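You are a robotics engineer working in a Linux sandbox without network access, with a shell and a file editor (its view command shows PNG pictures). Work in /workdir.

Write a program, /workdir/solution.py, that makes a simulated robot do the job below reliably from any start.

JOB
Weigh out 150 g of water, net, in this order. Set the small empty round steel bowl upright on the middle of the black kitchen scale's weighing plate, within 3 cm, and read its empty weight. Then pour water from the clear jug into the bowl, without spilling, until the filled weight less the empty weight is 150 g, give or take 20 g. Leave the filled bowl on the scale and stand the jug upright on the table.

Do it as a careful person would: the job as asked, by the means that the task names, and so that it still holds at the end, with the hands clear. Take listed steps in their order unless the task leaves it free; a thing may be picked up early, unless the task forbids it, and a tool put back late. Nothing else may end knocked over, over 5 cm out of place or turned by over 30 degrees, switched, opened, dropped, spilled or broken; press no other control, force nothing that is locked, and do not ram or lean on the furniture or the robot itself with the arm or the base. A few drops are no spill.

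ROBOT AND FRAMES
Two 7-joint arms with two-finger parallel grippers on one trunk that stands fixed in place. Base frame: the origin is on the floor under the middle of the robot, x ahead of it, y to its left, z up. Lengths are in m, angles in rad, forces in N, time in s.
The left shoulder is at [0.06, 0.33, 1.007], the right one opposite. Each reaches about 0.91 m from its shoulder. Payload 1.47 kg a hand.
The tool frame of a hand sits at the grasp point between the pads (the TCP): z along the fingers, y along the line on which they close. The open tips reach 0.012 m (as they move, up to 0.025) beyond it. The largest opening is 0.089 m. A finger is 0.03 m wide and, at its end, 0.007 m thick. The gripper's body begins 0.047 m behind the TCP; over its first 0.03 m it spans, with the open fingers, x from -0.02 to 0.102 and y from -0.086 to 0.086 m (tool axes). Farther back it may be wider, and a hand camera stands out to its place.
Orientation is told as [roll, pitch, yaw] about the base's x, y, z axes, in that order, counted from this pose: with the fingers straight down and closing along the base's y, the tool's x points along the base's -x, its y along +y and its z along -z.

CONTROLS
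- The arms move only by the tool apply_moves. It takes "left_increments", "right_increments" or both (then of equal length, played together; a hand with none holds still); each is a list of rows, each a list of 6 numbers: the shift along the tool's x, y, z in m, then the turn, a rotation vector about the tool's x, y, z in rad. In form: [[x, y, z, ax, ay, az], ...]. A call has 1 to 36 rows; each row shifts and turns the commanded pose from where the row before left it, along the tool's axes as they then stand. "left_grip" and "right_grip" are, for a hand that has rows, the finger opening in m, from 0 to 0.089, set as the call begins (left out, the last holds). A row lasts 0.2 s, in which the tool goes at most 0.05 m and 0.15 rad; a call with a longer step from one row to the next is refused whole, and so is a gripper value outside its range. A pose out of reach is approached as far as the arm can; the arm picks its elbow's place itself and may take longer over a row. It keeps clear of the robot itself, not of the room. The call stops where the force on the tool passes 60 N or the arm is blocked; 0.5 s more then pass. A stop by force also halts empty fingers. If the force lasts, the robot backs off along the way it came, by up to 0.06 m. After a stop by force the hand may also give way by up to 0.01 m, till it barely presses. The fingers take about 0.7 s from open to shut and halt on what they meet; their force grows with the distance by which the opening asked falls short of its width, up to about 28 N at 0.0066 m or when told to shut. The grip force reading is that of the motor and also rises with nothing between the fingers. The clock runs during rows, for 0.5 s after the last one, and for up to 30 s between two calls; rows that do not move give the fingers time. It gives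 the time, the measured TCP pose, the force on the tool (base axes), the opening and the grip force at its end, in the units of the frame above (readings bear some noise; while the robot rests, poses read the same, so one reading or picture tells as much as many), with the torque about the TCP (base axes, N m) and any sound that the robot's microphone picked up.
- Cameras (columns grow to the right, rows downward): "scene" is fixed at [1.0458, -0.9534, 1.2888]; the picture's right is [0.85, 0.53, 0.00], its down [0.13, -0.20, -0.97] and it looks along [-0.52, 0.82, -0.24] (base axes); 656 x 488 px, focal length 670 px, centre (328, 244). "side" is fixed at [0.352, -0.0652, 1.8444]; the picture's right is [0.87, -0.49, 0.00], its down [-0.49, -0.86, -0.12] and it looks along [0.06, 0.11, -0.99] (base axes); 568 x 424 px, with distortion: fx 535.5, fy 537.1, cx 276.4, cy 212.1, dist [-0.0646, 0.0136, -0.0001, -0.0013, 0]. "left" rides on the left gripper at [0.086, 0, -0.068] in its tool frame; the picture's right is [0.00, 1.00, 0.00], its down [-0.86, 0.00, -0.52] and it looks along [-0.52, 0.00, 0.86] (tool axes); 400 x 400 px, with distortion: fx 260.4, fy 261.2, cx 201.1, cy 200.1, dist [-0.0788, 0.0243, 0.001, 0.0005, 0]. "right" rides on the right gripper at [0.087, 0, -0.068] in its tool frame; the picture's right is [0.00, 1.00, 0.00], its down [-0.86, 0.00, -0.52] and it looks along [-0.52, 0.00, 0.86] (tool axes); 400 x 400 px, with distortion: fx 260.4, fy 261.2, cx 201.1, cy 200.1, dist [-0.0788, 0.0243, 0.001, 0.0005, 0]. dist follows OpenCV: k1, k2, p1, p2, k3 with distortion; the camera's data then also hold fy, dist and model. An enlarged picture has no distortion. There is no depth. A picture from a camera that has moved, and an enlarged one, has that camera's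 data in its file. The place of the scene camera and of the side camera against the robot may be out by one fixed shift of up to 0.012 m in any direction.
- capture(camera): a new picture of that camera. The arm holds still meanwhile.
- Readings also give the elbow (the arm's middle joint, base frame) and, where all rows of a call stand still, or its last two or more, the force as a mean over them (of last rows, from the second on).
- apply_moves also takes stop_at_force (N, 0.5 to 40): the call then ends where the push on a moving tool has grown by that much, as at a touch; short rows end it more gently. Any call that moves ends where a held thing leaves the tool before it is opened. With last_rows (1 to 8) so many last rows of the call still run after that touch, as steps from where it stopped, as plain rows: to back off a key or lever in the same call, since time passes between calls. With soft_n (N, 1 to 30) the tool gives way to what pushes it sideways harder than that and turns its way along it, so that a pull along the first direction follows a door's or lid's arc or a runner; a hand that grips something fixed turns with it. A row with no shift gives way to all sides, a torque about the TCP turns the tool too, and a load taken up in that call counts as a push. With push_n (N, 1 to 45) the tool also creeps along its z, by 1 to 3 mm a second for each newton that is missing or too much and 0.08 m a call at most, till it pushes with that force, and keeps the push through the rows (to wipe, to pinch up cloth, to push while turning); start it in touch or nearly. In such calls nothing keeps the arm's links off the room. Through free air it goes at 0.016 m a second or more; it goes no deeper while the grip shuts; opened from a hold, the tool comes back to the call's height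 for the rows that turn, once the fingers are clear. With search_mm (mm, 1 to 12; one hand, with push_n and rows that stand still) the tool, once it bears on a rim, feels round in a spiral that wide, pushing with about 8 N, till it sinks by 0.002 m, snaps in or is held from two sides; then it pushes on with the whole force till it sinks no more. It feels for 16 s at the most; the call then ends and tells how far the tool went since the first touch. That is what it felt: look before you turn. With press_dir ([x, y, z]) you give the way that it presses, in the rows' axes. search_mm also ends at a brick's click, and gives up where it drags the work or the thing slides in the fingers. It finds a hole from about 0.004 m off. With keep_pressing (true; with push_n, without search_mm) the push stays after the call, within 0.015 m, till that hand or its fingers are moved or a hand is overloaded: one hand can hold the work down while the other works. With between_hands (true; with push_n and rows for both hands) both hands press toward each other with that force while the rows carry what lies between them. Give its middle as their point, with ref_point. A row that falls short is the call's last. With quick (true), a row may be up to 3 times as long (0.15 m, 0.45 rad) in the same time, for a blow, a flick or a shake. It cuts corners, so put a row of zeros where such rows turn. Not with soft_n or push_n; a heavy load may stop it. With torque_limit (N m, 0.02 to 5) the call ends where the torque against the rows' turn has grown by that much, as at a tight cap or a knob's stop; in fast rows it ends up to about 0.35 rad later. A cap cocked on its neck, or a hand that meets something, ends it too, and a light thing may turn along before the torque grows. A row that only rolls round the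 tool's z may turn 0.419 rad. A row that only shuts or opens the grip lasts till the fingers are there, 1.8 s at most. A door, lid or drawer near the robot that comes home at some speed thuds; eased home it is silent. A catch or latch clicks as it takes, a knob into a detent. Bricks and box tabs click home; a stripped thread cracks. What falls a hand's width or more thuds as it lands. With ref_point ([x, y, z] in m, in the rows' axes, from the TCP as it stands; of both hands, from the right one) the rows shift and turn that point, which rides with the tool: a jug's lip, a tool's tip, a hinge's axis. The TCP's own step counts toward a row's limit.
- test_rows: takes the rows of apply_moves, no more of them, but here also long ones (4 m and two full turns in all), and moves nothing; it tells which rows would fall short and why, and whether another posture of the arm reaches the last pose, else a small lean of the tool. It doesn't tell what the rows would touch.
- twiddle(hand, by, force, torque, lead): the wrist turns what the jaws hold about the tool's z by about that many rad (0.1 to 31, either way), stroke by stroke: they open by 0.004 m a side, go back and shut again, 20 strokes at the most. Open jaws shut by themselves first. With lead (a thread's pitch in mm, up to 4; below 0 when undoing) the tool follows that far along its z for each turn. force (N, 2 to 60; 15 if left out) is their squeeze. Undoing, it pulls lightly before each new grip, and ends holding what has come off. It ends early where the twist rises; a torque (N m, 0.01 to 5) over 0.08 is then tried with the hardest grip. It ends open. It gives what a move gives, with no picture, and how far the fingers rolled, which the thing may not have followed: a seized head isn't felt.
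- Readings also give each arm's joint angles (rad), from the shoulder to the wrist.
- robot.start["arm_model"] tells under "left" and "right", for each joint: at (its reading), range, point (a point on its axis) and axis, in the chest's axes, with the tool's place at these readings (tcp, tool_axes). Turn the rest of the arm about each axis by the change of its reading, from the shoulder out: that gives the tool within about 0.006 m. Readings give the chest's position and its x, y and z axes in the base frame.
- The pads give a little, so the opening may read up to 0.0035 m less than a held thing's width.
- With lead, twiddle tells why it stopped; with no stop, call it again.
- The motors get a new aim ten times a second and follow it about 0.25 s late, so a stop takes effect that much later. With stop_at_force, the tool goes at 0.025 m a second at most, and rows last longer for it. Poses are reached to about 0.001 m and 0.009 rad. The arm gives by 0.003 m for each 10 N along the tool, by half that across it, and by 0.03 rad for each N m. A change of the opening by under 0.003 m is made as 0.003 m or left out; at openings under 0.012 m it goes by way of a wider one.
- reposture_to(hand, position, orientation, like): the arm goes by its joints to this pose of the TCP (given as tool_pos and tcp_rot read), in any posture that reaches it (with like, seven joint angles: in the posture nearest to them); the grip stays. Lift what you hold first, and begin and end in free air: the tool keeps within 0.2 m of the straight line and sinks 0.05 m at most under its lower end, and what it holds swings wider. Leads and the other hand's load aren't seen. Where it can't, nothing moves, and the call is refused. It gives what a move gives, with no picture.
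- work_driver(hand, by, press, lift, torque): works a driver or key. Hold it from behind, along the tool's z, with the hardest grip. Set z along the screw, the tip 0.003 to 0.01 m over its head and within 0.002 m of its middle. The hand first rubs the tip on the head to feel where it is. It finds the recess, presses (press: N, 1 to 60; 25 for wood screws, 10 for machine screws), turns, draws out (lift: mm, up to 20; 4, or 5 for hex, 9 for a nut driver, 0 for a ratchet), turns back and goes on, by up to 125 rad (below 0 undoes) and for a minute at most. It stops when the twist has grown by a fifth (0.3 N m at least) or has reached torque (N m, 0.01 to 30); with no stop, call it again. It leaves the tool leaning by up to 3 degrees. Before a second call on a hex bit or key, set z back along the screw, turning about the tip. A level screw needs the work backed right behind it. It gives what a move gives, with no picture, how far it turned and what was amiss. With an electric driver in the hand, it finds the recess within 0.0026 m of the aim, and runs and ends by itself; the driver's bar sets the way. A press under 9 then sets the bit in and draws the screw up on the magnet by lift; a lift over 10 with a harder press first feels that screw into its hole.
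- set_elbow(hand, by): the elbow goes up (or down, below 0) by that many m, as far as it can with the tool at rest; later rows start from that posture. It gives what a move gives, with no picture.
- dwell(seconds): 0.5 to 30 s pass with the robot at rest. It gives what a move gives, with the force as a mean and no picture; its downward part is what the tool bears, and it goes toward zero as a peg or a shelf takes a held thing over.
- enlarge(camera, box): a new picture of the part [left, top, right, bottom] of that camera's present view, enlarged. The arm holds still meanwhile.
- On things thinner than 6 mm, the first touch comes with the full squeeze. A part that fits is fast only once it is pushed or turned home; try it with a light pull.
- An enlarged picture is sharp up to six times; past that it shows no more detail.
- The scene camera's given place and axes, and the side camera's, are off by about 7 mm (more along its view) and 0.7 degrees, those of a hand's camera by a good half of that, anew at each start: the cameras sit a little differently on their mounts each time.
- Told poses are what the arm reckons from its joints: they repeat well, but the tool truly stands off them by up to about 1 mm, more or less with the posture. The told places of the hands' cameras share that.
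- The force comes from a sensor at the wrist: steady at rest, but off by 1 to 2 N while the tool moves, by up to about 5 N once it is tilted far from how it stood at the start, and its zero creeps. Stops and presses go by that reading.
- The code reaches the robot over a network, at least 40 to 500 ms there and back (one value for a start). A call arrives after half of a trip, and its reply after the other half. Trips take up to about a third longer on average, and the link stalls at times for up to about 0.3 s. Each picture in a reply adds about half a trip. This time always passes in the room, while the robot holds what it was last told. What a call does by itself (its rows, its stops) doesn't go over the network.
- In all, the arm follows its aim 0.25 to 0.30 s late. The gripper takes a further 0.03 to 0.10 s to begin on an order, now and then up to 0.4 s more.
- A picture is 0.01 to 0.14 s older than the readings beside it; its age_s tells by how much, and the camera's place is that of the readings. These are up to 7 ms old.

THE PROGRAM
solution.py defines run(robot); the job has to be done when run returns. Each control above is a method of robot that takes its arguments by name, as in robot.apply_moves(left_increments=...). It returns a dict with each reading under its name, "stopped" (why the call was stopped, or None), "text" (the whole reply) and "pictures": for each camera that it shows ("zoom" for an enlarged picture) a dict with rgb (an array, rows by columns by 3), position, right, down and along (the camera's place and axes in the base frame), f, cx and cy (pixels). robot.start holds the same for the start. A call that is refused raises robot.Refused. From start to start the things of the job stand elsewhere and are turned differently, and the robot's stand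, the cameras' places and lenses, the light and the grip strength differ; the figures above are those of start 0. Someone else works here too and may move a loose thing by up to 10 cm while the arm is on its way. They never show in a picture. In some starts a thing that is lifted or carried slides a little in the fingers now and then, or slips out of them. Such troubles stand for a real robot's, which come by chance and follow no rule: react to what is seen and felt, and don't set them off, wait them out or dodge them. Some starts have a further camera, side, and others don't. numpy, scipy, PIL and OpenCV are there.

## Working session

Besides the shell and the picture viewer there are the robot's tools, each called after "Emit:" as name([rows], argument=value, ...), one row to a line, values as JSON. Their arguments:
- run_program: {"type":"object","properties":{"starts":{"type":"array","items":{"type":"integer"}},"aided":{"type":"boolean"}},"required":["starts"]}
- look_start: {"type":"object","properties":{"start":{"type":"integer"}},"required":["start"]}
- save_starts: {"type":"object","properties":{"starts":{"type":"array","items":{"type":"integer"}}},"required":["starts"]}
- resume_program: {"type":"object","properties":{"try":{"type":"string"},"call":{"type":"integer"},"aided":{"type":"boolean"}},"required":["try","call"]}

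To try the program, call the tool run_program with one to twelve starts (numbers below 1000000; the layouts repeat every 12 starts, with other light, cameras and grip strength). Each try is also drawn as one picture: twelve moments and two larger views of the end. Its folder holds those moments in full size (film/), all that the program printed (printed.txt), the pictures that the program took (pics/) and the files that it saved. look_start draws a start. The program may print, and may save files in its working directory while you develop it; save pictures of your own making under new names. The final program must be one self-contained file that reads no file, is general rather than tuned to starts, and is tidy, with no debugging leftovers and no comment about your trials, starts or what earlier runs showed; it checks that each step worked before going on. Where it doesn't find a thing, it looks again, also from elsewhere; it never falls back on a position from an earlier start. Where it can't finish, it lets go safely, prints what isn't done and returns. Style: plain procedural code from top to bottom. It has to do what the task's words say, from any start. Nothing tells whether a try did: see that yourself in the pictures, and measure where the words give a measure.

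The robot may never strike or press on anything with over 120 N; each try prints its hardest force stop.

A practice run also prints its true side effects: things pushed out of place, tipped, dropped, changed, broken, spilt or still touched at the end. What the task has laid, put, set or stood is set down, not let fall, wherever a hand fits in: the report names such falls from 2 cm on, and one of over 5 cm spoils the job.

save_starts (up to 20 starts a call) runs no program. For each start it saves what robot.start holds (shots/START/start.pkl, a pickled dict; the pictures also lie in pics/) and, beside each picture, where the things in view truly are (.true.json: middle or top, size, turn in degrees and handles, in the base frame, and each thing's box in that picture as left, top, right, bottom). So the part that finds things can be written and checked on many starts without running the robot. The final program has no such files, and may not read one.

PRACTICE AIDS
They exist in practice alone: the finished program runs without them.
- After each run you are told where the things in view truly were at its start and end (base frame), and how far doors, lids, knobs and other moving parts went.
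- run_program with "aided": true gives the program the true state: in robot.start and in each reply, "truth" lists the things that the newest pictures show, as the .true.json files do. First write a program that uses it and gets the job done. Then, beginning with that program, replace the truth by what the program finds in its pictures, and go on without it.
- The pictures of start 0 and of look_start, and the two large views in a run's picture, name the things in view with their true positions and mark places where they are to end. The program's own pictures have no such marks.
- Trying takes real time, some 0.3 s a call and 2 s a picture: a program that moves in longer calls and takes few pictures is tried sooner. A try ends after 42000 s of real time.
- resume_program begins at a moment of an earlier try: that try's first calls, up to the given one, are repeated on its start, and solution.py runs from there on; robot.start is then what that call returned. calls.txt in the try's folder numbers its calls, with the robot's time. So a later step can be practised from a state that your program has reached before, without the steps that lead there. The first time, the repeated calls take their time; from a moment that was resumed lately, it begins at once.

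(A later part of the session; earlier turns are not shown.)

Emit:
run_program(starts=[63,64,65,66,67,68,69,70,71,72,73,74], aided=true)

```text
start 63: the program ran to its end; ended at 478 s after 445 calls; force stops 0; side effects: none; picture: runs/019_start63/film.png
truly, at the start (base frame, m): steel bowl middle [0.581, -0.273, 0.857], turned -166.0 degrees; portion scale pan top [0.701, 0.043, 0.834], turned -6.0 degrees; drinking water jug middle [0.476, 0.057, 0.889], turned 34.0 degrees
truly, at the end (base frame, m): steel bowl middle [0.665, -0.106, 0.87], turned -176.0 degrees; portion scale pan top [0.701, 0.043, 0.834], turned -6.0 degrees; drinking water jug middle [0.476, 0.057, 0.889], turned 34.0 degrees
truly, parts that move: portion scale tare button slides from 0 (shut) to 2 (open) mm: -0 at the start, -0 to -0 on the way, -0 at the end
Stopped: the bowl would not go onto the middle of the plate.  Not done: set the bowl on the scale; read its empty weight; pour the water; check the bowl and the jug.
real 1469 s, elbow 0.38 {'reposture_to': 272, 'capture': 215, 'enlarge': 401, 'apply_moves': 212} []

start 64: the program ran to its end; ended at 327 s after 245 calls; force stops 0; side effects: none; picture: runs/019_start64/film.png
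truly, at the start (base frame, m): steel bowl middle [0.463, -0.089, 0.858], turned -96.0 degrees; portion scale pan top [0.634, 0.154, 0.836], turned -2.0 degrees; drinking water jug middle [0.395, 0.211, 0.89], turned 170.0 degrees; portion scale middle [0.633, 0.136, 0.827], turned -2.0 degrees
truly, at the end (base frame, m): steel bowl middle [0.629, 0.151, 0.876], turned -95.0 degrees; portion scale pan top [0.634, 0.154, 0.836], turned -2.0 degrees; drinking water jug middle [0.44, -0.068, 0.89], turned -172.0 degrees
truly, parts that move: portion scale tare button slides from 0 (shut) to 2 (open) mm: -0 at the start, -0 to -0 on the way, -0 at the end
The empty bowl weighs 212 g.
Done: the filled bowl weighs 362 g, 150 g net, and the jug stands on the table.
real 724 s, elbow 0.45 {'reposture_to': 87, 'capture': 43, 'enlarge': 86, 'apply_moves': 274, 'dwell': 18} []

start 65: the program ran to its end; ended at 382 s after 287 calls; force stops 0; side effects: none; picture: runs/019_start65/film.png
truly, at the start (base frame, m): steel bowl middle [0.541, -0.253, 0.859], turned 85.0 degrees; portion scale pan top [0.679, 0.041, 0.837], turned -3.0 degrees; drinking water jug middle [0.469, -0.031, 0.891], turned -134.0 degrees; portion scale middle [0.678, 0.023, 0.828], turned -3.0 degrees
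truly, at the end (base frame, m): steel bowl middle [0.68, 0.037, 0.877], turned 88.0 degrees; portion scale pan top [0.679, 0.041, 0.837], turned -3.0 degrees; drinking water jug middle [0.487, -0.131, 0.891], turned -173.0 degrees
truly, parts that move: portion scale tare button slides from 0 (shut) to 2 (open) mm: -0 at the start, -0 to -0 on the way, -0 at the end
The empty bowl weighs 212 g.
Done: the filled bowl weighs 362 g, 150 g net, and the jug stands on the table.
real 823 s, elbow 0.38 {'reposture_to': 91, 'capture': 27, 'enlarge': 115, 'apply_moves': 371, 'dwell': 19} []

start 66: the program ran to its end; ended at 299 s after 229 calls; force stops 0; side effects: none; picture: runs/019_start66/film.png
truly, at the start (base frame, m): steel bowl middle [0.561, -0.165, 0.856], turned -122.0 degrees; portion scale pan top [0.641, 0.247, 0.834], turned 5.0 degrees; drinking water jug middle [0.422, 0.285, 0.888], turned 3.0 degrees
truly, at the end (base frame, m): steel bowl middle [0.629, 0.142, 0.874], turned -133.0 degrees; portion scale pan top [0.641, 0.247, 0.834], turned 5.0 degrees; drinking water jug middle [0.422, 0.285, 0.888], turned 3.0 degrees
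truly, parts that move: portion scale tare button slides from 0 (shut) to 2 (open) mm: -0 at the start, -0 to 0.2 on the way, -0 at the end
Stopped: the scale is nowhere to be seen standing upright.  Not done: set the bowl on the scale; read its empty weight; pour the water; check the bowl and the jug.
real 922 s, elbow 0.39 {'reposture_to': 101, 'capture': 132, 'enlarge': 259, 'apply_moves': 169} []

start 67: the program ran to its end; ended at 381 s after 324 calls; force stops 0; side effects: none; picture: runs/019_start67/film.png
truly, at the start (base frame, m): steel bowl middle [0.624, -0.151, 0.861], turned -1.0 degrees; portion scale pan top [0.64, 0.084, 0.839], turned -4.0 degrees; drinking water jug middle [0.41, 0.205, 0.893], turned -9.0 degrees; portion scale middle [0.639, 0.066, 0.83], turned -4.0 degrees
truly, at the end (base frame, m): steel bowl middle [0.634, 0.085, 0.879], turned 6.0 degrees; portion scale pan top [0.64, 0.084, 0.839], turned -4.0 degrees; drinking water jug middle [0.441, -0.086, 0.893], turned -177.0 degrees
truly, parts that move: portion scale tare button slides from 0 (shut) to 2 (open) mm: -0 at the start, -0 to -0 on the way, -0 at the end
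The empty bowl weighs 212 g.
Done: the filled bowl weighs 362 g, 150 g net, and the jug stands on the table.
real 972 s, elbow 0.44 {'reposture_to': 148, 'capture': 53, 'enlarge': 145, 'apply_moves': 382, 'dwell': 18} []

start 68: the program ran to its end; ended at 273 s after 161 calls; force stops 0; side effects: none; picture: runs/019_start68/film.png
truly, at the start (base frame, m): steel bowl middle [0.522, -0.128, 0.853], turned -17.0 degrees; portion scale pan top [0.648, 0.18, 0.83], turned 5.0 degrees; drinking water jug middle [0.478, 0.139, 0.885], turned -82.0 degrees; portion scale middle [0.649, 0.162, 0.821], turned 5.0 degrees
truly, at the end (base frame, m): steel bowl middle [0.6, -0.062, 0.853], turned -18.0 degrees; portion scale pan top [0.648, 0.18, 0.83], turned 5.0 degrees; drinking water jug middle [0.478, 0.139, 0.885], turned -82.0 degrees
truly, parts that move: portion scale tare button slides from 0 (shut) to 2 (open) mm: -0 at the start, -0 to -0 on the way, -0 at the end
Stopped: the table could not be felt.  Not done: set the bowl on the scale; read its empty weight; pour the water; check the bowl and the jug.
real 792 s, elbow 0.43 {'reposture_to': 130, 'capture': 31, 'enlarge': 183, 'apply_moves': 296} []

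start 69: the program ran to its end; ended at 232 s after 159 calls; force stops 0; side effects: none; picture: runs/019_start69/film.png
truly, at the start (base frame, m): steel bowl middle [0.411, -0.21, 0.859], turned 111.0 degrees; portion scale pan top [0.59, 0.041, 0.836], turned -5.0 degrees; drinking water jug middle [0.372, 0.039, 0.891], turned -14.0 degrees; portion scale middle [0.588, 0.024, 0.827], turned -5.0 degrees; portion scale tare button middle [0.635, -0.067, 0.837], slid to -0.0 (shut 0.0, open 0.002)
truly, at the end (base frame, m): steel bowl middle [0.585, 0.041, 0.877], turned 113.0 degrees; portion scale pan top [0.59, 0.041, 0.836], turned -5.0 degrees; drinking water jug middle [0.389, -0.118, 0.891], turned -178.0 degrees
truly, parts that move: portion scale tare button slides from 0 (shut) to 2 (open) mm: -0 at the start, -0 to -0 on the way, -0 at the end
The empty bowl weighs 212 g.
Done: the filled bowl weighs 362 g, 150 g net, and the jug stands on the table.
real 576 s, elbow 0.38 {'reposture_to': 59, 'capture': 18, 'enlarge': 58, 'apply_moves': 270, 'dwell': 10} []

start 70: the program ran to its end; ended at 433 s after 304 calls; force stops 0; side effects: none; picture: runs/019_start70/film.png
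truly, at the start (base frame, m): steel bowl middle [0.526, -0.224, 0.854], turned -162.0 degrees; portion scale pan top [0.663, 0.13, 0.831], turned -4.0 degrees; drinking water jug middle [0.396, 0.218, 0.886], turned 170.0 degrees; portion scale middle [0.661, 0.113, 0.822], turned -4.0 degrees
truly, at the end (base frame, m): steel bowl middle [0.658, 0.13, 0.872], turned -162.0 degrees; portion scale pan top [0.663, 0.13, 0.831], turned -4.0 degrees; drinking water jug middle [0.456, -0.06, 0.886], turned 178.0 degrees
truly, parts that move: portion scale tare button slides from 0 (shut) to 2 (open) mm: -0 at the start, -0 to -0 on the way, -0 at the end
The empty bowl weighs 212 g.
Done: the filled bowl weighs 362 g, 150 g net, and the jug stands on the table.
real 965 s, elbow 0.39 {'reposture_to': 103, 'capture': 66, 'enlarge': 159, 'apply_moves': 367, 'dwell': 21} []

start 71: the program ran to its end; ended at 394 s after 294 calls; force stops 0; side effects: none; picture: runs/019_start71/film.png
truly, at the start (base frame, m): steel bowl middle [0.649, -0.062, 0.863], turned -119.0 degrees; portion scale pan top [0.643, 0.272, 0.84], turned 6.0 degrees; drinking water jug middle [0.475, 0.151, 0.895], turned 101.0 degrees
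truly, at the end (base frame, m): steel bowl middle [0.643, 0.267, 0.881], turned -56.0 degrees; portion scale pan top [0.643, 0.272, 0.84], turned 6.0 degrees; drinking water jug middle [0.472, -0.064, 0.895], turned -177.0 degrees
truly, parts that move: portion scale tare button slides from 0 (shut) to 2 (open) mm: -0 at the start, -0 to -0 on the way, -0 at the end
The empty bowl weighs 212 g.
Done: the filled bowl weighs 362 g, 150 g net, and the jug stands on the table.
real 897 s, elbow 0.44 {'reposture_to': 104, 'capture': 41, 'enlarge': 142, 'apply_moves': 392, 'dwell': 19} []

start 72: the program ran to its end; ended at 496 s after 313 calls; force stops 0; side effects: none; picture: runs/019_start72/film.png
truly, at the start (base frame, m): steel bowl middle [0.562, -0.163, 0.864], turned -88.0 degrees; portion scale pan top [0.582, 0.127, 0.842], turned 5.0 degrees; drinking water jug middle [0.375, 0.116, 0.896], turned -13.0 degrees; portion scale middle [0.583, 0.109, 0.833], turned 5.0 degrees; portion scale tare button middle [0.646, 0.029, 0.843], slid to -0.0 (shut 0.0, open 0.002)
truly, at the end (base frame, m): steel bowl middle [0.596, 0.138, 0.882], turned -72.0 degrees; portion scale pan top [0.582, 0.127, 0.842], turned 5.0 degrees; drinking water jug middle [0.383, -0.058, 0.896], turned -175.0 degrees; portion scale middle [0.583, 0.109, 0.833], turned 5.0 degrees
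truly, parts that move: portion scale tare button slides from 0 (shut) to 2 (open) mm: -0 at the start, -0 to -0 on the way, -0 at the end
The empty bowl weighs 212 g.
Done: the filled bowl weighs 362 g, 150 g net, and the jug stands on the table.
real 1028 s, elbow 0.43 {'reposture_to': 114, 'capture': 85, 'enlarge': 209, 'apply_moves': 375, 'dwell': 22} []

start 73: the program ran to its end; ended at 258 s after 172 calls; force stops 0; side effects: none; picture: runs/019_start73/film.png
truly, at the start (base frame, m): steel bowl middle [0.637, -0.142, 0.853], turned -90.0 degrees; portion scale pan top [0.681, 0.15, 0.83], turned -3.0 degrees; drinking water jug middle [0.407, 0.041, 0.885], turned -69.0 degrees
truly, at the end (base frame, m): steel bowl middle [0.68, 0.147, 0.871], turned -91.0 degrees; portion scale pan top [0.681, 0.15, 0.83], turned -3.0 degrees; drinking water jug middle [0.492, -0.063, 0.885], turned -177.0 degrees
truly, parts that move: portion scale tare button slides from 0 (shut) to 2 (open) mm: -0 at the start, -0 to -0 on the way, -0 at the end
The empty bowl weighs 212 g.
Done: the filled bowl weighs 362 g, 150 g net, and the jug stands on the table.
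real 582 s, elbow 0.38 {'reposture_to': 55, 'capture': 29, 'enlarge': 76, 'apply_moves': 264, 'dwell': 11} []

start 74: the program ran to its end; ended at 399 s after 274 calls; force stops 0; side effects: none; picture: runs/019_start74/film.png
truly, at the start (base frame, m): steel bowl middle [0.429, -0.094, 0.863], turned -164.0 degrees; portion scale pan top [0.629, 0.156, 0.841], turned 5.0 degrees; drinking water jug middle [0.445, 0.124, 0.895], turned 99.0 degrees; portion scale middle [0.63, 0.138, 0.832], turned 5.0 degrees
truly, at the end (base frame, m): steel bowl middle [0.627, 0.153, 0.881], turned -135.0 degrees; portion scale pan top [0.629, 0.156, 0.841], turned 5.0 degrees; drinking water jug middle [0.428, -0.062, 0.895], turned -179.0 degrees
truly, parts that move: portion scale tare button slides from 0 (shut) to 2 (open) mm: -0 at the start, -0 to -0 on the way, -0 at the end
The empty bowl weighs 212 g.
Done: the filled bowl weighs 362 g, 150 g net, and the jug stands on the table.
real 862 s, elbow 0.42 {'reposture_to': 93, 'capture': 48, 'enlarge': 130, 'apply_moves': 365, 'dwell': 20} []
```

```bash
cd /workdir && ls && cat final.sh mk.sh && ls runs | tail -15 && wc -l src/*.py
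```

```text
base.py
bundle.py
ed.py
ev.py
ev2.py
ev3.py
ev4.py
ev5.py
exp1.py
exp2.py
exp3.py
exp4.py
exp5.py
exp6.py
exp7.py
final.sh
fing.py
fitdev.py
kin.py
lc.sh
lcd.py
lg.sh
lib0.py
log.txt
mc.py
mk.sh
mkfont.py
mont.py
pics
plantest.py
runs
sh.sh
shots
solution.py
src
src_old
src_v2
start0
t.py
v
vis.py
#!/bin/bash
cd /workdir; cat src/a_head.py src/b_fit.py src/b_see.py src/c_plan.py src/d_task.py | grep -v '^ *\(LOOK\)\?LOG(' > solution.py; python3 -c "import solution" && wc -l solution.py; grep -n 'LOG\|DBG\|pickle' solution.py; awk 'length>120{print FILENAME": "FNR}' solution.py
#!/bin/bash
cd /workdir; cat src/a_head.py src/b_fit.py src/b_see.py src/c_plan.py src/d_task.py src/z_log.py "$@" > solution.py; python3 -c "import solution" && wc -l solution.py
018_start60
018_start61
018_start62
019_start63
019_start64
019_start65
019_start66
019_start67
019_start68
019_start69
019_start70
019_start71
019_start72
019_start73
019_start74
  207 src/a_head.py
  112 src/b_fit.py
  185 src/b_see.py
  122 src/c_plan.py
  219 src/d_task.py
    6 src/x_dry.py
   20 src/x_fault.py
   20 src/x_rim.py
   21 src/y_aid.py
   42 src/z_log.py
  954 total
```

```bash
cd /workdir && cat src/a_head.py src/b_fit.py src/b_see.py
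```

```text
"""Weigh out 150 g of water: bowl onto the scale, read it, pour from the jug, stand the jug back.

A pose is (position, rotation matrix) of a tool.  A place is [x, y, z, yaw, size] of a thing:
the middle of its foot, its heading, and its size as a multiple of the shapes drawn below.
"""
import itertools

import cv2
import numpy as np
from scipy import ndimage
from scipy.spatial.transform import Rotation

NET, TOLERANCE = 150, 20            # g
ATTEMPTS = 8

DEG = np.pi / 180
UP = np.array([0., 0., 1.])
DOWN = np.diag([-1., 1., -1.])      # tool axes with the fingers straight down
SIDE = {"left": 1, "right": -1}
SHOULDER = {hand: np.array([.06, .33 * side, 1.007]) for hand, side in SIDE.items()}
WRIST_REACH = .64
LEFTMOST = .4                       # hands stay within the robot's own width on the wall's side
WIDE, AJAR = .089, .058             # openings of the fingers
TOUCH = 4.5                         # N
SHUT_TIPS = .025                    # how far the shut fingers reach beyond the TCP
HAND = np.array([*itertools.product((-.015, .015), (-.045, .045), (-.01, .02)),             # fingers
                 *itertools.product((-.035, .035), (-.08, 0, .08), (-.04, -.09, -.15)),     # body
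                 *itertools.product((.07, .12), (-.02, .02), (-.05, -.1)),                  # camera
                 *itertools.product((-.05, .05), (-.05, .05), (-.2, -.28))])                # wrist

TABLE_GUESS = .82                   # only where looking and feeling for the table begin
OVERHEAD = TABLE_GUESS + .23        # a hand at this height clears the things on the table
BOWL_RADIUS, BOWL_HEIGHT = .101, .08
SCALE_HEIGHT = .018
DISPLAY = np.array([0, -.105, SCALE_HEIGHT])    # from the foot of the plate's middle
LIP = np.array([.074, 0, .145])                 # the jug's x runs from its handle to its spout

CAMERAS = ("left", "right", "scene")
VIEWS = {"left": [(.36, .15, 1.2, -9, 0), (.46, .17, 1.2, 8, 20), (.42, .04, 1.15, -5, 25)],    # x, y, z, pitch, yaw
         "right": [(.36, -.38, 1.21, -29, 60), (.46, -.2, 1.2, -12, 70), (.42, -.3, 1.12, -25, 60)]}
LOOKS = {"bowl": ((0, 0, .05), .135, .41),      # a ball round the thing, and the match that counts as seen
         "jug": ((0, 0, .085), .135, .35),
         "scale": ((0, -.018, .01), .155, .45)}

state = {}                          # the robot's latest readings
places = {}                         # where each thing was last seen
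table = {}                          # its height, and the near right corner of where things stood
mount_errors = {}                   # how far each camera sits off its told place


# ---------------------------------------------------------------- geometry

def rot(axes, angles):
    return Rotation.from_euler(axes, angles).as_matrix()


def bearing(vector):
    return np.arctan2(vector[1], vector[0])


def wrap(angle):
    return (angle + np.pi) % (2 * np.pi) - np.pi


def apart(a, b):
    """Level distance between points or places."""
    return np.linalg.norm(a[..., :2] - b[..., :2], axis=-1)


def point_on(place, point):
    return place[:3] + place[4] * np.asarray(point) @ rot("z", place[3]).T


def shifted(pose, up=0., back=0.):
    return pose[0] + up * UP - back * pose[1][:, 2], pose[1]


def pose_in(readings, hand):
    return np.array(readings[hand + "_tool_pos"]), rot("xyz", readings[hand + "_tcp_rot"]) @ DOWN


def project(picture, points):
    rays = points - picture["position"]
    depth = np.maximum(rays @ picture["along"], .01)
    x, y = rays @ picture["right"] / depth, rays @ picture["down"] / depth
    if "dist" in picture:
        k1, k2, p1, p2, k3 = picture["dist"]
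        r2 = x * x + y * y
        gain = 1 + r2 * (k1 + r2 * (k2 + r2 * k3))
        x, y = (x * gain + 2 * p1 * x * y + p2 * (r2 + 2 * x * x),
                y * gain + 2 * p2 * x * y + p1 * (r2 + 2 * y * y))
    return np.stack([picture["cx"] + picture["f"] * x,
                     picture["cy"] + picture.get("fy", picture["f"]) * y], -1)


# ---------------------------------------------------------------- moving

def wrist_turn(hand, pose):
    """About the angle of the arm's last joint, for a pose with the fingers downward."""
    return wrap(SIDE[hand] * (bearing(pose[1][:, 0]) - bearing(pose[0] - SHOULDER[hand])))


def spin_between(hand, start, goal):
    """The turn about the vertical, the long way round where the wrist's stop lies between."""
    if max(start[1][2, 2], goal[1][2, 2]) > -.7:
        return 0.
    by_wrist = SIDE[hand] * (wrist_turn(hand, goal) - state[hand + "_joint angles"][6])
    rough = by_wrist + bearing(goal[0] - SHOULDER[hand]) - bearing(start[0] - SHOULDER[hand])
    return rough + wrap(bearing(goal[1][:, 0]) - bearing(start[1][:, 0]) - rough)


def reached(hand, goal):
    position, axes = pose_in(state, hand)
    return (np.linalg.norm(position - goal[0]) < .008
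            and Rotation.from_matrix(axes.T @ goal[1]).magnitude() < 4 * DEG)


def move(robot, hand, goal, speed=.2, turn=.65, about=(0, 0, 0), rest=0, **options):
    """Go to a pose, the tool's point `about` in a straight line.  Tells whether it got there."""
    start = position, axes = pose_in(state, hand)
    spin = spin_between(hand, start, goal)
    lean = Rotation.from_matrix(axes.T @ rot("z", -spin) @ goal[1]).as_rotvec()
    first, last = position + axes @ about, goal[0] + goal[1] @ about
    angle = abs(spin) + np.linalg.norm(lean)
    way = np.linalg.norm(last - first) + angle * np.linalg.norm(about)
    steps = np.convolve(np.ones(int(max(way / speed, angle / turn) / .2) + 1), np.ones(3))
    rows = []
    for t in np.cumsum(steps) / steps.sum():
        new_axes = rot("z", t * spin) @ start[1] @ Rotation.from_rotvec(t * lean).as_matrix()
        new_position = first + t * (last - first) - new_axes @ about
        rows.append(np.r_[axes.T @ (new_position - position),
                          Rotation.from_matrix(axes.T @ new_axes).as_rotvec()].tolist())
        position, axes = new_position, new_axes
    rows += [[0.] * 6] * rest
    for i in range(0, len(rows), 36):
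        state.update(robot.apply_moves(**{hand + "_increments": rows[i:i + 36]}, **options))
        if state["stopped"]:
            return False
    return reached(hand, goal)


def grip(robot, hand, opening):
    """Set the fingers and give the opening that they reached."""
    state.update(robot.apply_moves(**{hand + "_increments": [[0.] * 6], hand + "_grip": opening}))
    return state[hand + "_finger_gap"]


def take_hold(robot, hand, thinnest, thickest):
    """Shut the fingers.  Tells whether they met something of the expected thickness."""
    return thinnest < grip(robot, hand, 0) < thickest


def holding(hand):
    return state[hand + "_finger_gap"] > .004 and state[hand + "_grasp_force"] > 8


def rise(robot, hand, height):
    """Go straight up to this height, if the hand is lower."""
    pose = pose_in(state, hand)
    if pose[0][2] < height - .005:
        move(robot, hand, shifted(pose, up=height - pose[0][2]), speed=.15)


def probe(robot, hand, goal):
    """Go slowly to a pose.  Tells whether it got there without meeting anything."""
    return move(robot, hand, goal, speed=.025, stop_at_force=TOUCH)


def lower_to_touch(robot, hand):
    """Sink until the hand, or what it holds, bears on something.  Tells whether it does."""
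    move(robot, hand, shifted(pose_in(state, hand), up=-.055), speed=.012, stop_at_force=TOUCH)
    return bool(state["stopped"])


def let_go(robot, hand, opening=AJAR):
    """Set down what the hand holds, if anything, and draw the fingers straight back."""
    if holding(hand):
        lower_to_touch(robot, hand)
    if state[hand + "_finger_gap"] < .03:
        grip(robot, hand, opening)
    move(robot, hand, shifted(pose_in(state, hand), back=.05), speed=.05)


def travel(robot, hand, goal):
    """Take an empty hand to a pose, over the top of the things and with the elbow kept in."""
    if reached(hand, goal):
        return True
    rise(robot, hand, OVERHEAD)
    position, axes = above = shifted(goal, up=max(0, OVERHEAD - goal[0][2]))
    facing = -SIDE[hand] * bearing(position - .247 * axes[:, 2] - SHOULDER[hand])
    forearm = [1.8, 0, 1.4, wrist_turn(hand, above)] if axes[2, 2] < -.7 else [2.6, 2, 1.2, -2.5]
    try:
        state.update(robot.reposture_to(
            hand=hand, position=position.tolist(), like=[facing - .2, 0, .2, *forearm],
            orientation=Rotation.from_matrix(axes @ DOWN).as_euler("xyz").tolist()))
    except robot.Refused as e:
        LOG('REFUSED',e)
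        move(robot, hand, above)
    return not state["stopped"] and (reached(hand, goal) or move(robot, hand, goal, speed=.15))


def stand_by(robot, hand, view=0):
    """Take a hand out of the way to where its camera overlooks the table; other views are nearer."""
    x, y, z, pitch, yaw = VIEWS[hand][view]
    travel(robot, hand, (np.array([x, y, z]), rot("yz", [pitch * DEG, yaw * DEG]) @ DOWN))
    if state[hand + "_finger_gap"] < WIDE - .005:
        grip(robot, hand, WIDE)


# ---------------------------------------------------------------- shapes, and matching them to pictures

def line(corners, step=.008):
    """A line through these corners, cut into short strokes."""
    points = np.vstack([np.linspace(a, b, int(np.linalg.norm(b - a) / step) + 1, endpoint=False)
                        for a, b in itertools.pairwise(np.array(corners))] + [corners[-1]])
    return np.stack([points[:-1], points[1:]], 1)


def ring(radius, height, spout=0.):
    angle = np.linspace(-np.pi, np.pi, 49)
    radius = radius + spout * np.exp(-(angle / .33) ** 2)
    points = np.c_[radius * np.cos(angle), radius * np.sin(angle), np.full(49, height)]
    return np.stack([points[:-1], points[1:]], 1)


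def oblong(side, front, back, height, step):
    return line([(x, y, height) for x, y in
                 [(-side, front), (side, front), (side, back), (-side, back), (-side, front)]], step)


def flanks(core, girth, eye):
    """The two outlines of a tube with these half widths."""
    across = np.cross(core[:, 1] - core[:, 0], eye - core.mean(1))[:, None] * girth
    across *= girth / np.linalg.norm(across, axis=-1, keepdims=True)
    return core + across, core - across


FINGER = line([(-.0148, .0444, -.022), (-.0148, .0444, .012), (.0148, .0444, .012),
               (.015, .0515, .0116), (.015, .0515, -.002)], .0015)
HANDLE = line([(-.093, 0, .033), (-.095, 0, .117), (-.091, 0, .127), (-.081, 0, .131), (-.06, 0, .131)], .006)


def shape_of(thing, place, picture, rough=False):
    """The strokes that a thing shows to a camera, in its own axes.  A rough jug is just its round body.

    The scale's display and the inner edge of the bowl's rim are the surest marks, and count twice.
    """
    eye = (picture["position"] - place[:3]) @ rot("z", place[3]) / place[4]
    if thing == "scale":
        display = oblong(.03, -.117, -.093, SCALE_HEIGHT, .007)
        return np.vstack([oblong(.085, -.128, .092, .016, .016), display, display])
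    if thing == "bowl":
        inner_rim, outer_rim = ring(.0877, .077), flanks(ring(.0936, .072), .0074, eye)[0]
        return np.vstack([ring(.0693, .002), inner_rim, inner_rim, outer_rim])
    parts = [ring(.05, .003), ring(.059, .144, spout=0 if rough else .0125)]
    graze = (.05 + .065 * eye[2]) / np.hypot(*eye[:2])
    if graze < 1:
        wall = line([(.05, 0, 0), (.058, 0, .123)])
        parts += [wall @ rot("z", bearing(eye) + side * np.arccos(graze)).T for side in (-1, 1)]
    if not rough:
        parts += flanks(HANDLE, np.array([.005, .0113, .004]), eye)
    return np.vstack(parts)


def edges(picture, blur):
    """The direction of the picture's edges, as vectors at twice their angle; faint edges count in full."""
    down, across = np.gradient(cv2.GaussianBlur(picture["rgb"].astype(np.float32).mean(2), (0, 0), .8))
    field = (across + 1j * down) ** 2
    field /= abs(field) + max(9 * np.median(abs(field)), .3)
    return cv2.GaussianBlur(np.dstack([field.real, field.imag]), (0, 0), blur)


def match(picture, field, shape, candidates):
    """For each candidate place, how well the edges run along the part of the shape in view: 1 at best."""
    x, y, z, yaw, size = candidates.T[..., None, None]
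    level = (shape[..., 0] + 1j * shape[..., 1]) * size * np.exp(1j * yaw)
    ends = project(picture, np.stack([x + level.real, y + level.imag, z + size * shape[..., 2]], -1))
    strokes = (ends[:, :, 1] - ends[:, :, 0]) @ [1, 1j]
    length, angle = abs(strokes), 2 * np.angle(strokes)
    seen = cv2.remap(field, ends.mean(2).astype(np.float32), None, cv2.INTER_LINEAR)
    along = -(seen[..., 0] * np.cos(angle) + seen[..., 1] * np.sin(angle))
    in_view = seen.any(2)
    return np.average(along, 1, length * in_view + 1e-9) * np.minimum(1, in_view.mean(1) / .7)


def best_near(picture, field, shape, place, step, counts):
    """The best (score, place) on a grid of so many steps to either side, in each number of a place."""
    grid = np.array(list(itertools.product(*(range(-count, count + 1) for count in counts))))
    candidates = place + step * grid * [1, 1, 1, 12, 8]
    scores = match(picture, field, shape, candidates)
    return scores.max(), candidates[scores.argmax()]


def fit(pictures, thing, guess):
    """The best (score, place) near a guess, for each close-up.  They all vote on the jug's heading."""
    fields, options = [], []
    for picture in pictures:
        millimetre = .001 * picture["f"] / np.linalg.norm(picture["position"] - guess[:3])
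        _, spot = best_near(picture, edges(picture, 1.5 * millimetre), shape_of(thing, guess, picture, rough=True),
                            np.r_[guess[:4], 1], .003, (9, 9, 0, 3 * (thing == "scale"), 2))
        fields.append(edges(picture, .7 * millimetre))
        turned = spot + np.outer(range(0, 360, 3) if thing == "jug" else 0, [0, 0, 0, DEG, 0])
        options.append([best_near(picture, fields[-1], shape_of(thing, place, picture), place, .0015, (2, 2, 0, 0, 1))
                        for place in turned])
    fits = max(zip(*options), key=lambda option: sum(score for score, _ in option), default=[])
    for step, span in (.0015, 12 if thing == "scale" else 1), (.001, 1), (.0005, 1), (.0005, 1):
        counts = span, span, 0, thing != "bowl", 1
        fits = [best_near(picture, field, shape_of(thing, place, picture), place, step, counts)
                for picture, field, (_, place) in zip(pictures, fields, fits)]
    return fits


def mount_error(picture, pose):
    """How far a hand's camera sits off its told place, in tool axes, by where it sees the open fingers."""
    fingers = np.vstack([FINGER, FINGER * [1, -1, 1]]) @ pose[1].T
    place = np.r_[pose[0], 0, 1]
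    for step, count, blur in (.0015, 11, 2), (.0004, 5, .7):
        score, place = best_near(picture, edges(picture, blur), fingers, place, step, (count, count, count, 0, 0))
    return (pose[0] - place[:3]) @ pose[1] * (score > .35)


# ---------------------------------------------------------------- looking

def corrected(name, picture):
    """A picture with its camera's mount error taken out."""
    axes = pose_in(state, name)[1] if name in SIDE else np.eye(3)
    return dict(picture, position=picture["position"] + axes @ mount_errors[name])


def plain_picture(robot, name):
    return corrected(name, robot.capture(camera=name)["pictures"][name])


def close_up(robot, name, middle, radius):
    """An enlarged picture of a ball of space, or None if the camera doesn't cover its middle."""
    camera = robot.start["pictures"][name]
    if name in SIDE:
        (then, axes_then), (now, axes_now) = pose_in(robot.start, name), pose_in(state, name)
        middle = then + axes_then @ axes_now.T @ (middle - now)
    size = np.array(camera["rgb"].shape[1::-1])
    pixel, depth = project(camera, middle), (middle - camera["position"]) @ camera["along"]
    if depth < .05 or (pixel < 10).any() or (pixel > size - 10).any():
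        return None
    half = radius * camera["f"] / depth
    box = np.clip([pixel - half, pixel + half], 0, size).astype(int).ravel().tolist()
    return corrected(name, robot.enlarge(camera=name, box=box)["pictures"]["zoom"])


def look(robot, thing, guess):
    """Where each camera sees a thing near a guess, if it does.  The nearest and steepest view comes first."""
    middle, radius, likeness = LOOKS[thing]
    pictures = {name: picture for name in CAMERAS
                if (picture := close_up(robot, name, point_on(guess, middle), radius))}
    eyes = [picture["position"] - guess[:3] for picture in pictures.values()]
    fits = fit(pictures.values(), thing, guess)
    LOOKLOG(thing,guess,pictures,fits)
    views = sorted(zip([eye @ eye / eye[2] for eye in eyes], pictures, fits))
    return {name: place for _, name, (score, place) in views if score > likeness}


def best_of(seen):
    return next(iter(seen.values()))


def sightings(robot, thing):
    """The three likeliest places of a thing, from plain pictures of the whole table."""
    turns = np.arange(-16, 17, 8) * DEG if thing == "scale" else [0]
    grid = np.array([[[[x, y, table["height"], turn, 1] for x in np.arange(.26, .82, .005)]
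                      for y in np.arange(-.42, .42, .005)] for turn in turns])
    if thing == "bowl" and "scale" in places:
        grid[..., 2] += SCALE_HEIGHT * (apart(grid, places["scale"]) < .09)
    total = 0
    for name in CAMERAS:
        picture = plain_picture(robot, name)
        field, rows = edges(picture, 1), np.concatenate(grid)
        if thing != "scale":
            rows[..., 3] = bearing((rows[..., :3] - picture["position"]).T).T
        scores = [match(picture, field, shape_of(thing, row[len(row) // 2], picture, rough=True)[::2], row)
                  for row in rows]
        slack = 5 if name in SIDE else 11
        total += ndimage.maximum_filter(np.reshape(scores, grid.shape[:3]), (1, slack, slack))
    total = ndimage.uniform_filter(total, (1, 5, 5))
    if thing == "jug" and "bowl" in places:
        total[apart(grid, places["bowl"]) < .13] = 0
    for _ in range(3):
        best = grid[np.unravel_index(total.argmax(), total.shape)]
        LOG('sighting',thing,best.round(3).tolist(),round(total.max(),2))
        total[apart(grid, best) < .04] = 0
        yield best


def find(robot, thing, witnesses):
    """Look for a thing where it last stood, then all over the table, till one of these cameras sees it."""
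    for guess in itertools.chain([places[thing]] if thing in places else [], sightings(robot, thing)):
        seen = look(robot, thing, guess)
        if seen and apart(best_of(seen), guess) > .02:
            seen = look(robot, thing, best_of(seen))
        if seen.keys() & witnesses:
            return seen
    return {}


def has_moved(robot, thing):
    seen = find(robot, thing, CAMERAS)
    return min((apart(place, places[thing]) for place in seen.values()), default=0) > .018


def confirm(robot, thing, hand):
    """Tell whether a thing is still about where it was, and take its exact place from a hand's camera."""
    seen = {name: place for name, place in look(robot, thing, places[thing]).items()
            if apart(place, places[thing]) < .02 and abs(wrap(place[3] - places[thing][3])) < 15 * DEG}
    places[thing] = seen.get(hand, places[thing])
    return bool(seen)


def survey(robot, *things):
    """Find these things with both hands out of the way, if need be from several viewpoints.

    The far scene camera is brought into line with what the hands' cameras see.
    """
    for thing in things:
        for view in range(3):
            for hand in ("right", "left"):
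                stand_by(robot, hand, view)
            if seen := find(robot, thing, SIDE):
                places[thing] = place = best_of(seen)
                mount_errors["scene"] += (place - seen.get("scene", place))[:3] / 2
                break
        else:
            raise RuntimeError(f"the {thing} is nowhere to be seen standing upright")


def review(robot):
    """Find the things again.  Unless it has moved, the scale keeps the place measured when it was bare."""
    survey(robot, "bowl", "jug")
    if has_moved(robot, "scale"):
        survey(robot, "scale", "bowl")


# ---------------------------------------------------------------- reading the scale

FONT = """
..+###+.. ...###... ..#####+. ..+####+. ....+##+. .+######. ..+####+. .#######+ ..+####+. ..#####.. .........
.+##++##. .+####... .###++##. .###++##. ....###+. .+#+++++. .+##++##. .+++++##+ .##+++##. .###++##. .........
.##+..##. .++.##... .##...##+ .##...##+ ...+#+#+. .##+..... .##+..++. .....+##. .##+..##+ .##...##+ ..+++.+++
.##...##+ ....##... ......##. ......##. ..+#++#+. .##++++.. .##...... .....##+. .##+..##+ +##...##+ .+##+###+
.##...+#+ ....##... .....+##. ...++##+. ..##.+#+. .######+. +##+###+. ....+#+.. .+##+##+. .##+..##+ +##+..##+
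.##...+#+ ....##... ....###.. ...+##++. .+#..+#+. .##+++##+ +###++##. ....##... ..#####+. .+##+###+ +##...+#+
.##...##+ ....##... ...###... .....+##+ +#+..+#+. ......+#+ +##...##+ ...+#+... .##+..##+ ..+##++#+ +##...+#+
.##...##+ ....##... ..##+.... ......+#+ +######## ......+#+ .##...+#+ ...##+... +##...+#+ ......##+ +##...+#+
.+#+.+##. ....##... .##+..... +##...##+ ++++++##+ .##...##+ .##+..##+ ...##.... +##...+#+ .+#+.+##. +##+..##+
.+#####+. .++####++ +#######+ .+##+###. .....+#+. .+######. .+##+###. ..+##.... .##+++##+ .+#####+. .+##+###+
..++##+.. .+######+ +#######+ ..+###+.. .....+++. ..+###+.. ..++##+.. ..+#+.... ..+####+. ..+###+.. ..+++++#+
"""     # 0 to 9 and g, in cells of 1.25 mm


def read_display(picture):
    """The grams that the scale shows in a picture, or None if they are not plain to read."""
    across, along = np.meshgrid(np.arange(-120, 120), np.arange(90, -90, -1))
    face = DISPLAY + np.dstack([across, along, 0 * along]) * .00125 / 3
    pixels = project(picture, point_on(places["scale"], face)).astype(np.float32)
    flat = cv2.remap(picture["rgb"][..., 1], pixels, None, cv2.INTER_LINEAR)
    ink = cv2.morphologyEx(flat, cv2.MORPH_BLACKHAT, np.ones((15, 15), np.uint8)).astype(np.float32)
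    cells = np.array([[".+#".index(c) for c in word] for word in FONT.split()], np.float32)
    matches = np.array([cv2.matchTemplate(ink, cv2.resize(cells[i::11], None, fx=3, fy=3), cv2.TM_CCOEFF_NORMED)
                        for i in range(11)])
    digits = ndimage.maximum_filter(matches[:10], (1, 7, 11))
    to_unit, pitch = 41, 27
    endings = digits.max(0)[:, :-to_unit] + matches[10][:, to_unit:]
    row, last = np.unravel_index(endings.argmax(), endings.shape)
    text = ""
    for column in range(last, -1, -pitch):
        if digits[:, row, column].max() < .7:
            break
        text = str(digits[:, row, column].argmax()) + text
    LOG('display',text,'%.2f'%endings.max(),[np.round(np.sort(digits[:, row, c])[-2:].astype(float),2).tolist() for c in range(last,-1,-pitch)][:4])
    return int(text) if text and endings.max() > 1.5 else None


def weigh(robot):
    """The grams that the scale shows now, or None if no camera can read them."""
    for name in ("right", "right", "scene"):
        picture = close_up(robot, name, point_on(places["scale"], DISPLAY), .055)
        grams = picture and read_display(picture)
        if grams is not None:
            return grams
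    return None


def steady_weight(robot):
    """Face the display with the right hand's camera, if need be from elsewhere, and read it at rest."""
    for pitch, yaw in (-15, 76), (-25, 88), (-8, 62):
        axes = rot("yz", [pitch * DEG, places["scale"][3] + yaw * DEG]) @ DOWN
        eye = point_on(places["scale"], DISPLAY) - .45 * axes @ [-.52, 0, .855]
        travel(robot, "right", (eye - axes @ [.087, 0, -.068], axes))
        grams = weigh(robot)
        for _ in range(4):
            robot.dwell(seconds=1)
            before, grams = grams, weigh(robot)
            if None not in (before, grams) and abs(grams - before) <= 1:
                return grams
    raise RuntimeError("the scale gives no steady reading")
```

```bash
cd /workdir && cat src/c_plan.py
```

```text
# ---------------------------------------------------------------- planning

POSTS = {"bowl": [(0, 0, BOWL_HEIGHT, BOWL_RADIUS)],
         "jug": [(0, 0, .145, .06), (.055, 0, .145, .02), (-.08, 0, .145, .022)],
         "scale": [(x, y, SCALE_HEIGHT, .045) for x in (-.05, 0, .05) for y in (-.093, -.043, .007, .057)]}

# Holds on the jug's handle, as poses in the jug's axes.  From above, the fingertips brace against the
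# jug's wall; the hook has one finger through the handle from the side, so that the jug hangs on it.
FROM_ABOVE = [(np.array([-.072, 0, .125]), rot("zy", [flip, -8 * DEG]) @ DOWN) for flip in (0, np.pi)]
HOOK = (np.array([-.094, .003, .105]), rot("x", -2 * DEG) @ np.array([[0, -1, 0], [0, 0, -1], [1, 0, 0.]]))
HOOK_YAW, HOOK_OPENING = 5 * DEG, .034


def posts(*things):
    """The things as upright cylinders, a row of [x, y, top, radius] for each."""
    return np.array([[*point_on(places[thing], post[:3]), post[3] * places[thing][4]]
                     for thing in things for post in POSTS[thing]])


def clearance(points, obstacles):
    points = points[..., None, :]
    return np.maximum(apart(points, obstacles) - obstacles[:, 3], points[..., 2] - obstacles[:, 2]).min(-1)


def strain(hand, pose, obstacles):
    """Grows as a pose nears the arm's limits, an obstacle, the wall, or what stands behind the scale."""
    position, axes = pose
    points = position + HAND @ axes.T
    wrist = position - .247 * axes[:, 2] - SHOULDER[hand]
    along = wrist @ axes[:, 2]
    stretch = np.hypot(along, np.sqrt(wrist @ wrist - along ** 2) - .076)
    margins = np.array([WRIST_REACH - stretch, stretch - .13, clearance(points, obstacles).min(),
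                        places["scale"][0] + .12 - points[:, 0].max(), LEFTMOST - points[:, 1].max(),
                        .2 * (160 * DEG - abs(wrist_turn(hand, pose)))])
    return np.exp(-margins / .02).sum()


def route(start, goal, obstacles, load):
    """A short level way [start, via, goal] on which the load's posts keep off the obstacles."""
    low, high = np.minimum(start, goal) - [.015, .05], np.maximum(start, goal) + .05
    vias = np.array(list(itertools.product(np.arange(low[0], places["scale"][0] + .055, .01),
                                           np.arange(low[1], high[1], .01))))
    ways = np.concatenate([np.linspace(start, vias, 20), np.linspace(vias, goal, 20)])
    gaps = np.min([apart(ways + part[:2] - start, post) - part[3] - post[3]
                   for part in load for post in obstacles], 0)
    cost = (apart(ways[1:], ways[:-1]) * (1 + 20 * np.exp(-gaps[1:] / .01))).sum(0)
    return [start, vias[cost.argmin()], goal]


def worst_strain(hand, poses, obstacles):
    """The highest strain on a way through these poses that comes from above and leaves upward."""
    ends = [shifted(poses[0], up=.14), shifted(poses[-1], up=.14)]
    return max(strain(hand, pose, obstacles) for pose in poses + ends)


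def samples(stops, count):
    return np.concatenate([np.linspace(a, b, count) for a, b in itertools.pairwise(stops)])


def plan_touch():
    """The hand and the pose for touching the table with shut fingers, well clear of the things."""
    feet, obstacles = np.array(list(places.values()))[:, :2], posts(*places)
    poses = [(np.array([x, y, table["height"] + SHUT_TIPS]), rot("z", yaw * DEG) @ DOWN)
             for x, y in itertools.product(*np.linspace(feet.min(0) + .02, feet.max(0) - .02, 10).T)
             for yaw in range(0, 360, 45)]
    options = list(itertools.product(SIDE, poses))
    costs = [strain(hand, pose, obstacles) + .02 * abs(wrist_turn(hand, pose) - state[hand + "_joint angles"][6])
             for hand, pose in options]
    return options[np.argmin(costs)]


def rim_pose(bowl, side, flip):
    """The pose that grips the bowl's wall on that side, so deep that the rolled rim lies behind the pads."""
    axes = rot("zyz", [flip, 24 * DEG, side]) @ DOWN
    return bowl[:3] + bowl[4] * rot("z", side) @ [.094, 0, .073] + .029 * axes[:, 2], axes


def plan_bowl(way):
    """The hand that suits the whole way best, and its holds on the rim at the way's points."""
    obstacles = posts("jug")
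    best = (np.inf,)
    for hand, side, swing, flip in itertools.product(SIDE, range(90, 300, 10), range(-90, 91, 30), (-90, 90)):
        holds = np.array([[side + swing * share, flip] for share in (0, .5, 1)]) * DEG
        poses = [rim_pose(np.r_[stop[:2], places["bowl"][2:]], *stop[2:]) for stop in samples(np.c_[way, holds], 4)]
        cost = worst_strain(hand, poses, obstacles) + .001 * abs(swing)
        if cost < best[0]:
            best = cost, hand, holds
    LOG('plan',best[1],np.round(best[2]/DEG)[[0,2]].tolist(),round(best[0],2),np.round(way,3).tolist())
    return best[1:]


def jug_pose(hold, where, yaw, tilt=0., point=(0, 0, 0)):
    """The tool's pose at which that point of the jug is `where`, the spout turned to `yaw`."""
    axes = rot("yz", [tilt, yaw])
    return where + places["jug"][4] * axes @ (hold[0] - point), axes @ hold[1]


def plan_jug(spot, yaw):
    """The hand, the hold and the stops [x, y, heading] that best take the jug to a spot and a heading."""
    jug, obstacles = places["jug"], posts("bowl", "scale")
    way = route(jug[:2], spot, obstacles, posts("jug")[:1] + [0, 0, 0, .02])
    best = (np.inf,)
    for hand, hold, turn, shares in itertools.product(SIDE, FROM_ABOVE, (yaw - jug[3]) % (2 * np.pi) - [0, 2 * np.pi],
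                                                      itertools.combinations_with_replacement((0, .5, 1), 3)):
        stops = np.c_[[way[0], *way, spot], jug[3] + turn * np.r_[0, shares, 1]]
        passed = [np.r_[x, y, jug[2], heading, jug[4]] for x, y, heading in samples(stops, 12)]
        handle_gap = min(clearance(point_on(place, HANDLE[0, 0]), obstacles) for place in passed)
        cost = (worst_strain(hand, [jug_pose(hold, place[:3], place[3]) for place in passed], obstacles)
                + np.exp((.015 - handle_gap) / .02) + .03 * abs(turn) + .4 * (hand == "right"))
        if cost < best[0]:
            best = cost, hand, hold, stops
    LOG('plan jug',best[1],int(best[2] is FROM_ABOVE[1]),round(best[0],2),np.round(best[3]*[1,1,1/DEG],2).tolist())
    return best[1:]


def hooking_spot():
    """A free spot for the jug on the scale's near right, hardly nearer the table's edges than things have stood."""
    wanted = np.array([places["scale"][0] - .19, min(-.06, places["scale"][1] - .16)])
    spots = np.array([[*table["corner"] + [x, y - .04], table["height"]]
                      for x, y in itertools.product(np.arange(0, .35, .005), repeat=2)])
    spots = spots[clearance(spots, posts("bowl", "scale")) > .085]
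    return spots[apart(spots, wanted).argmin(), :2]
```

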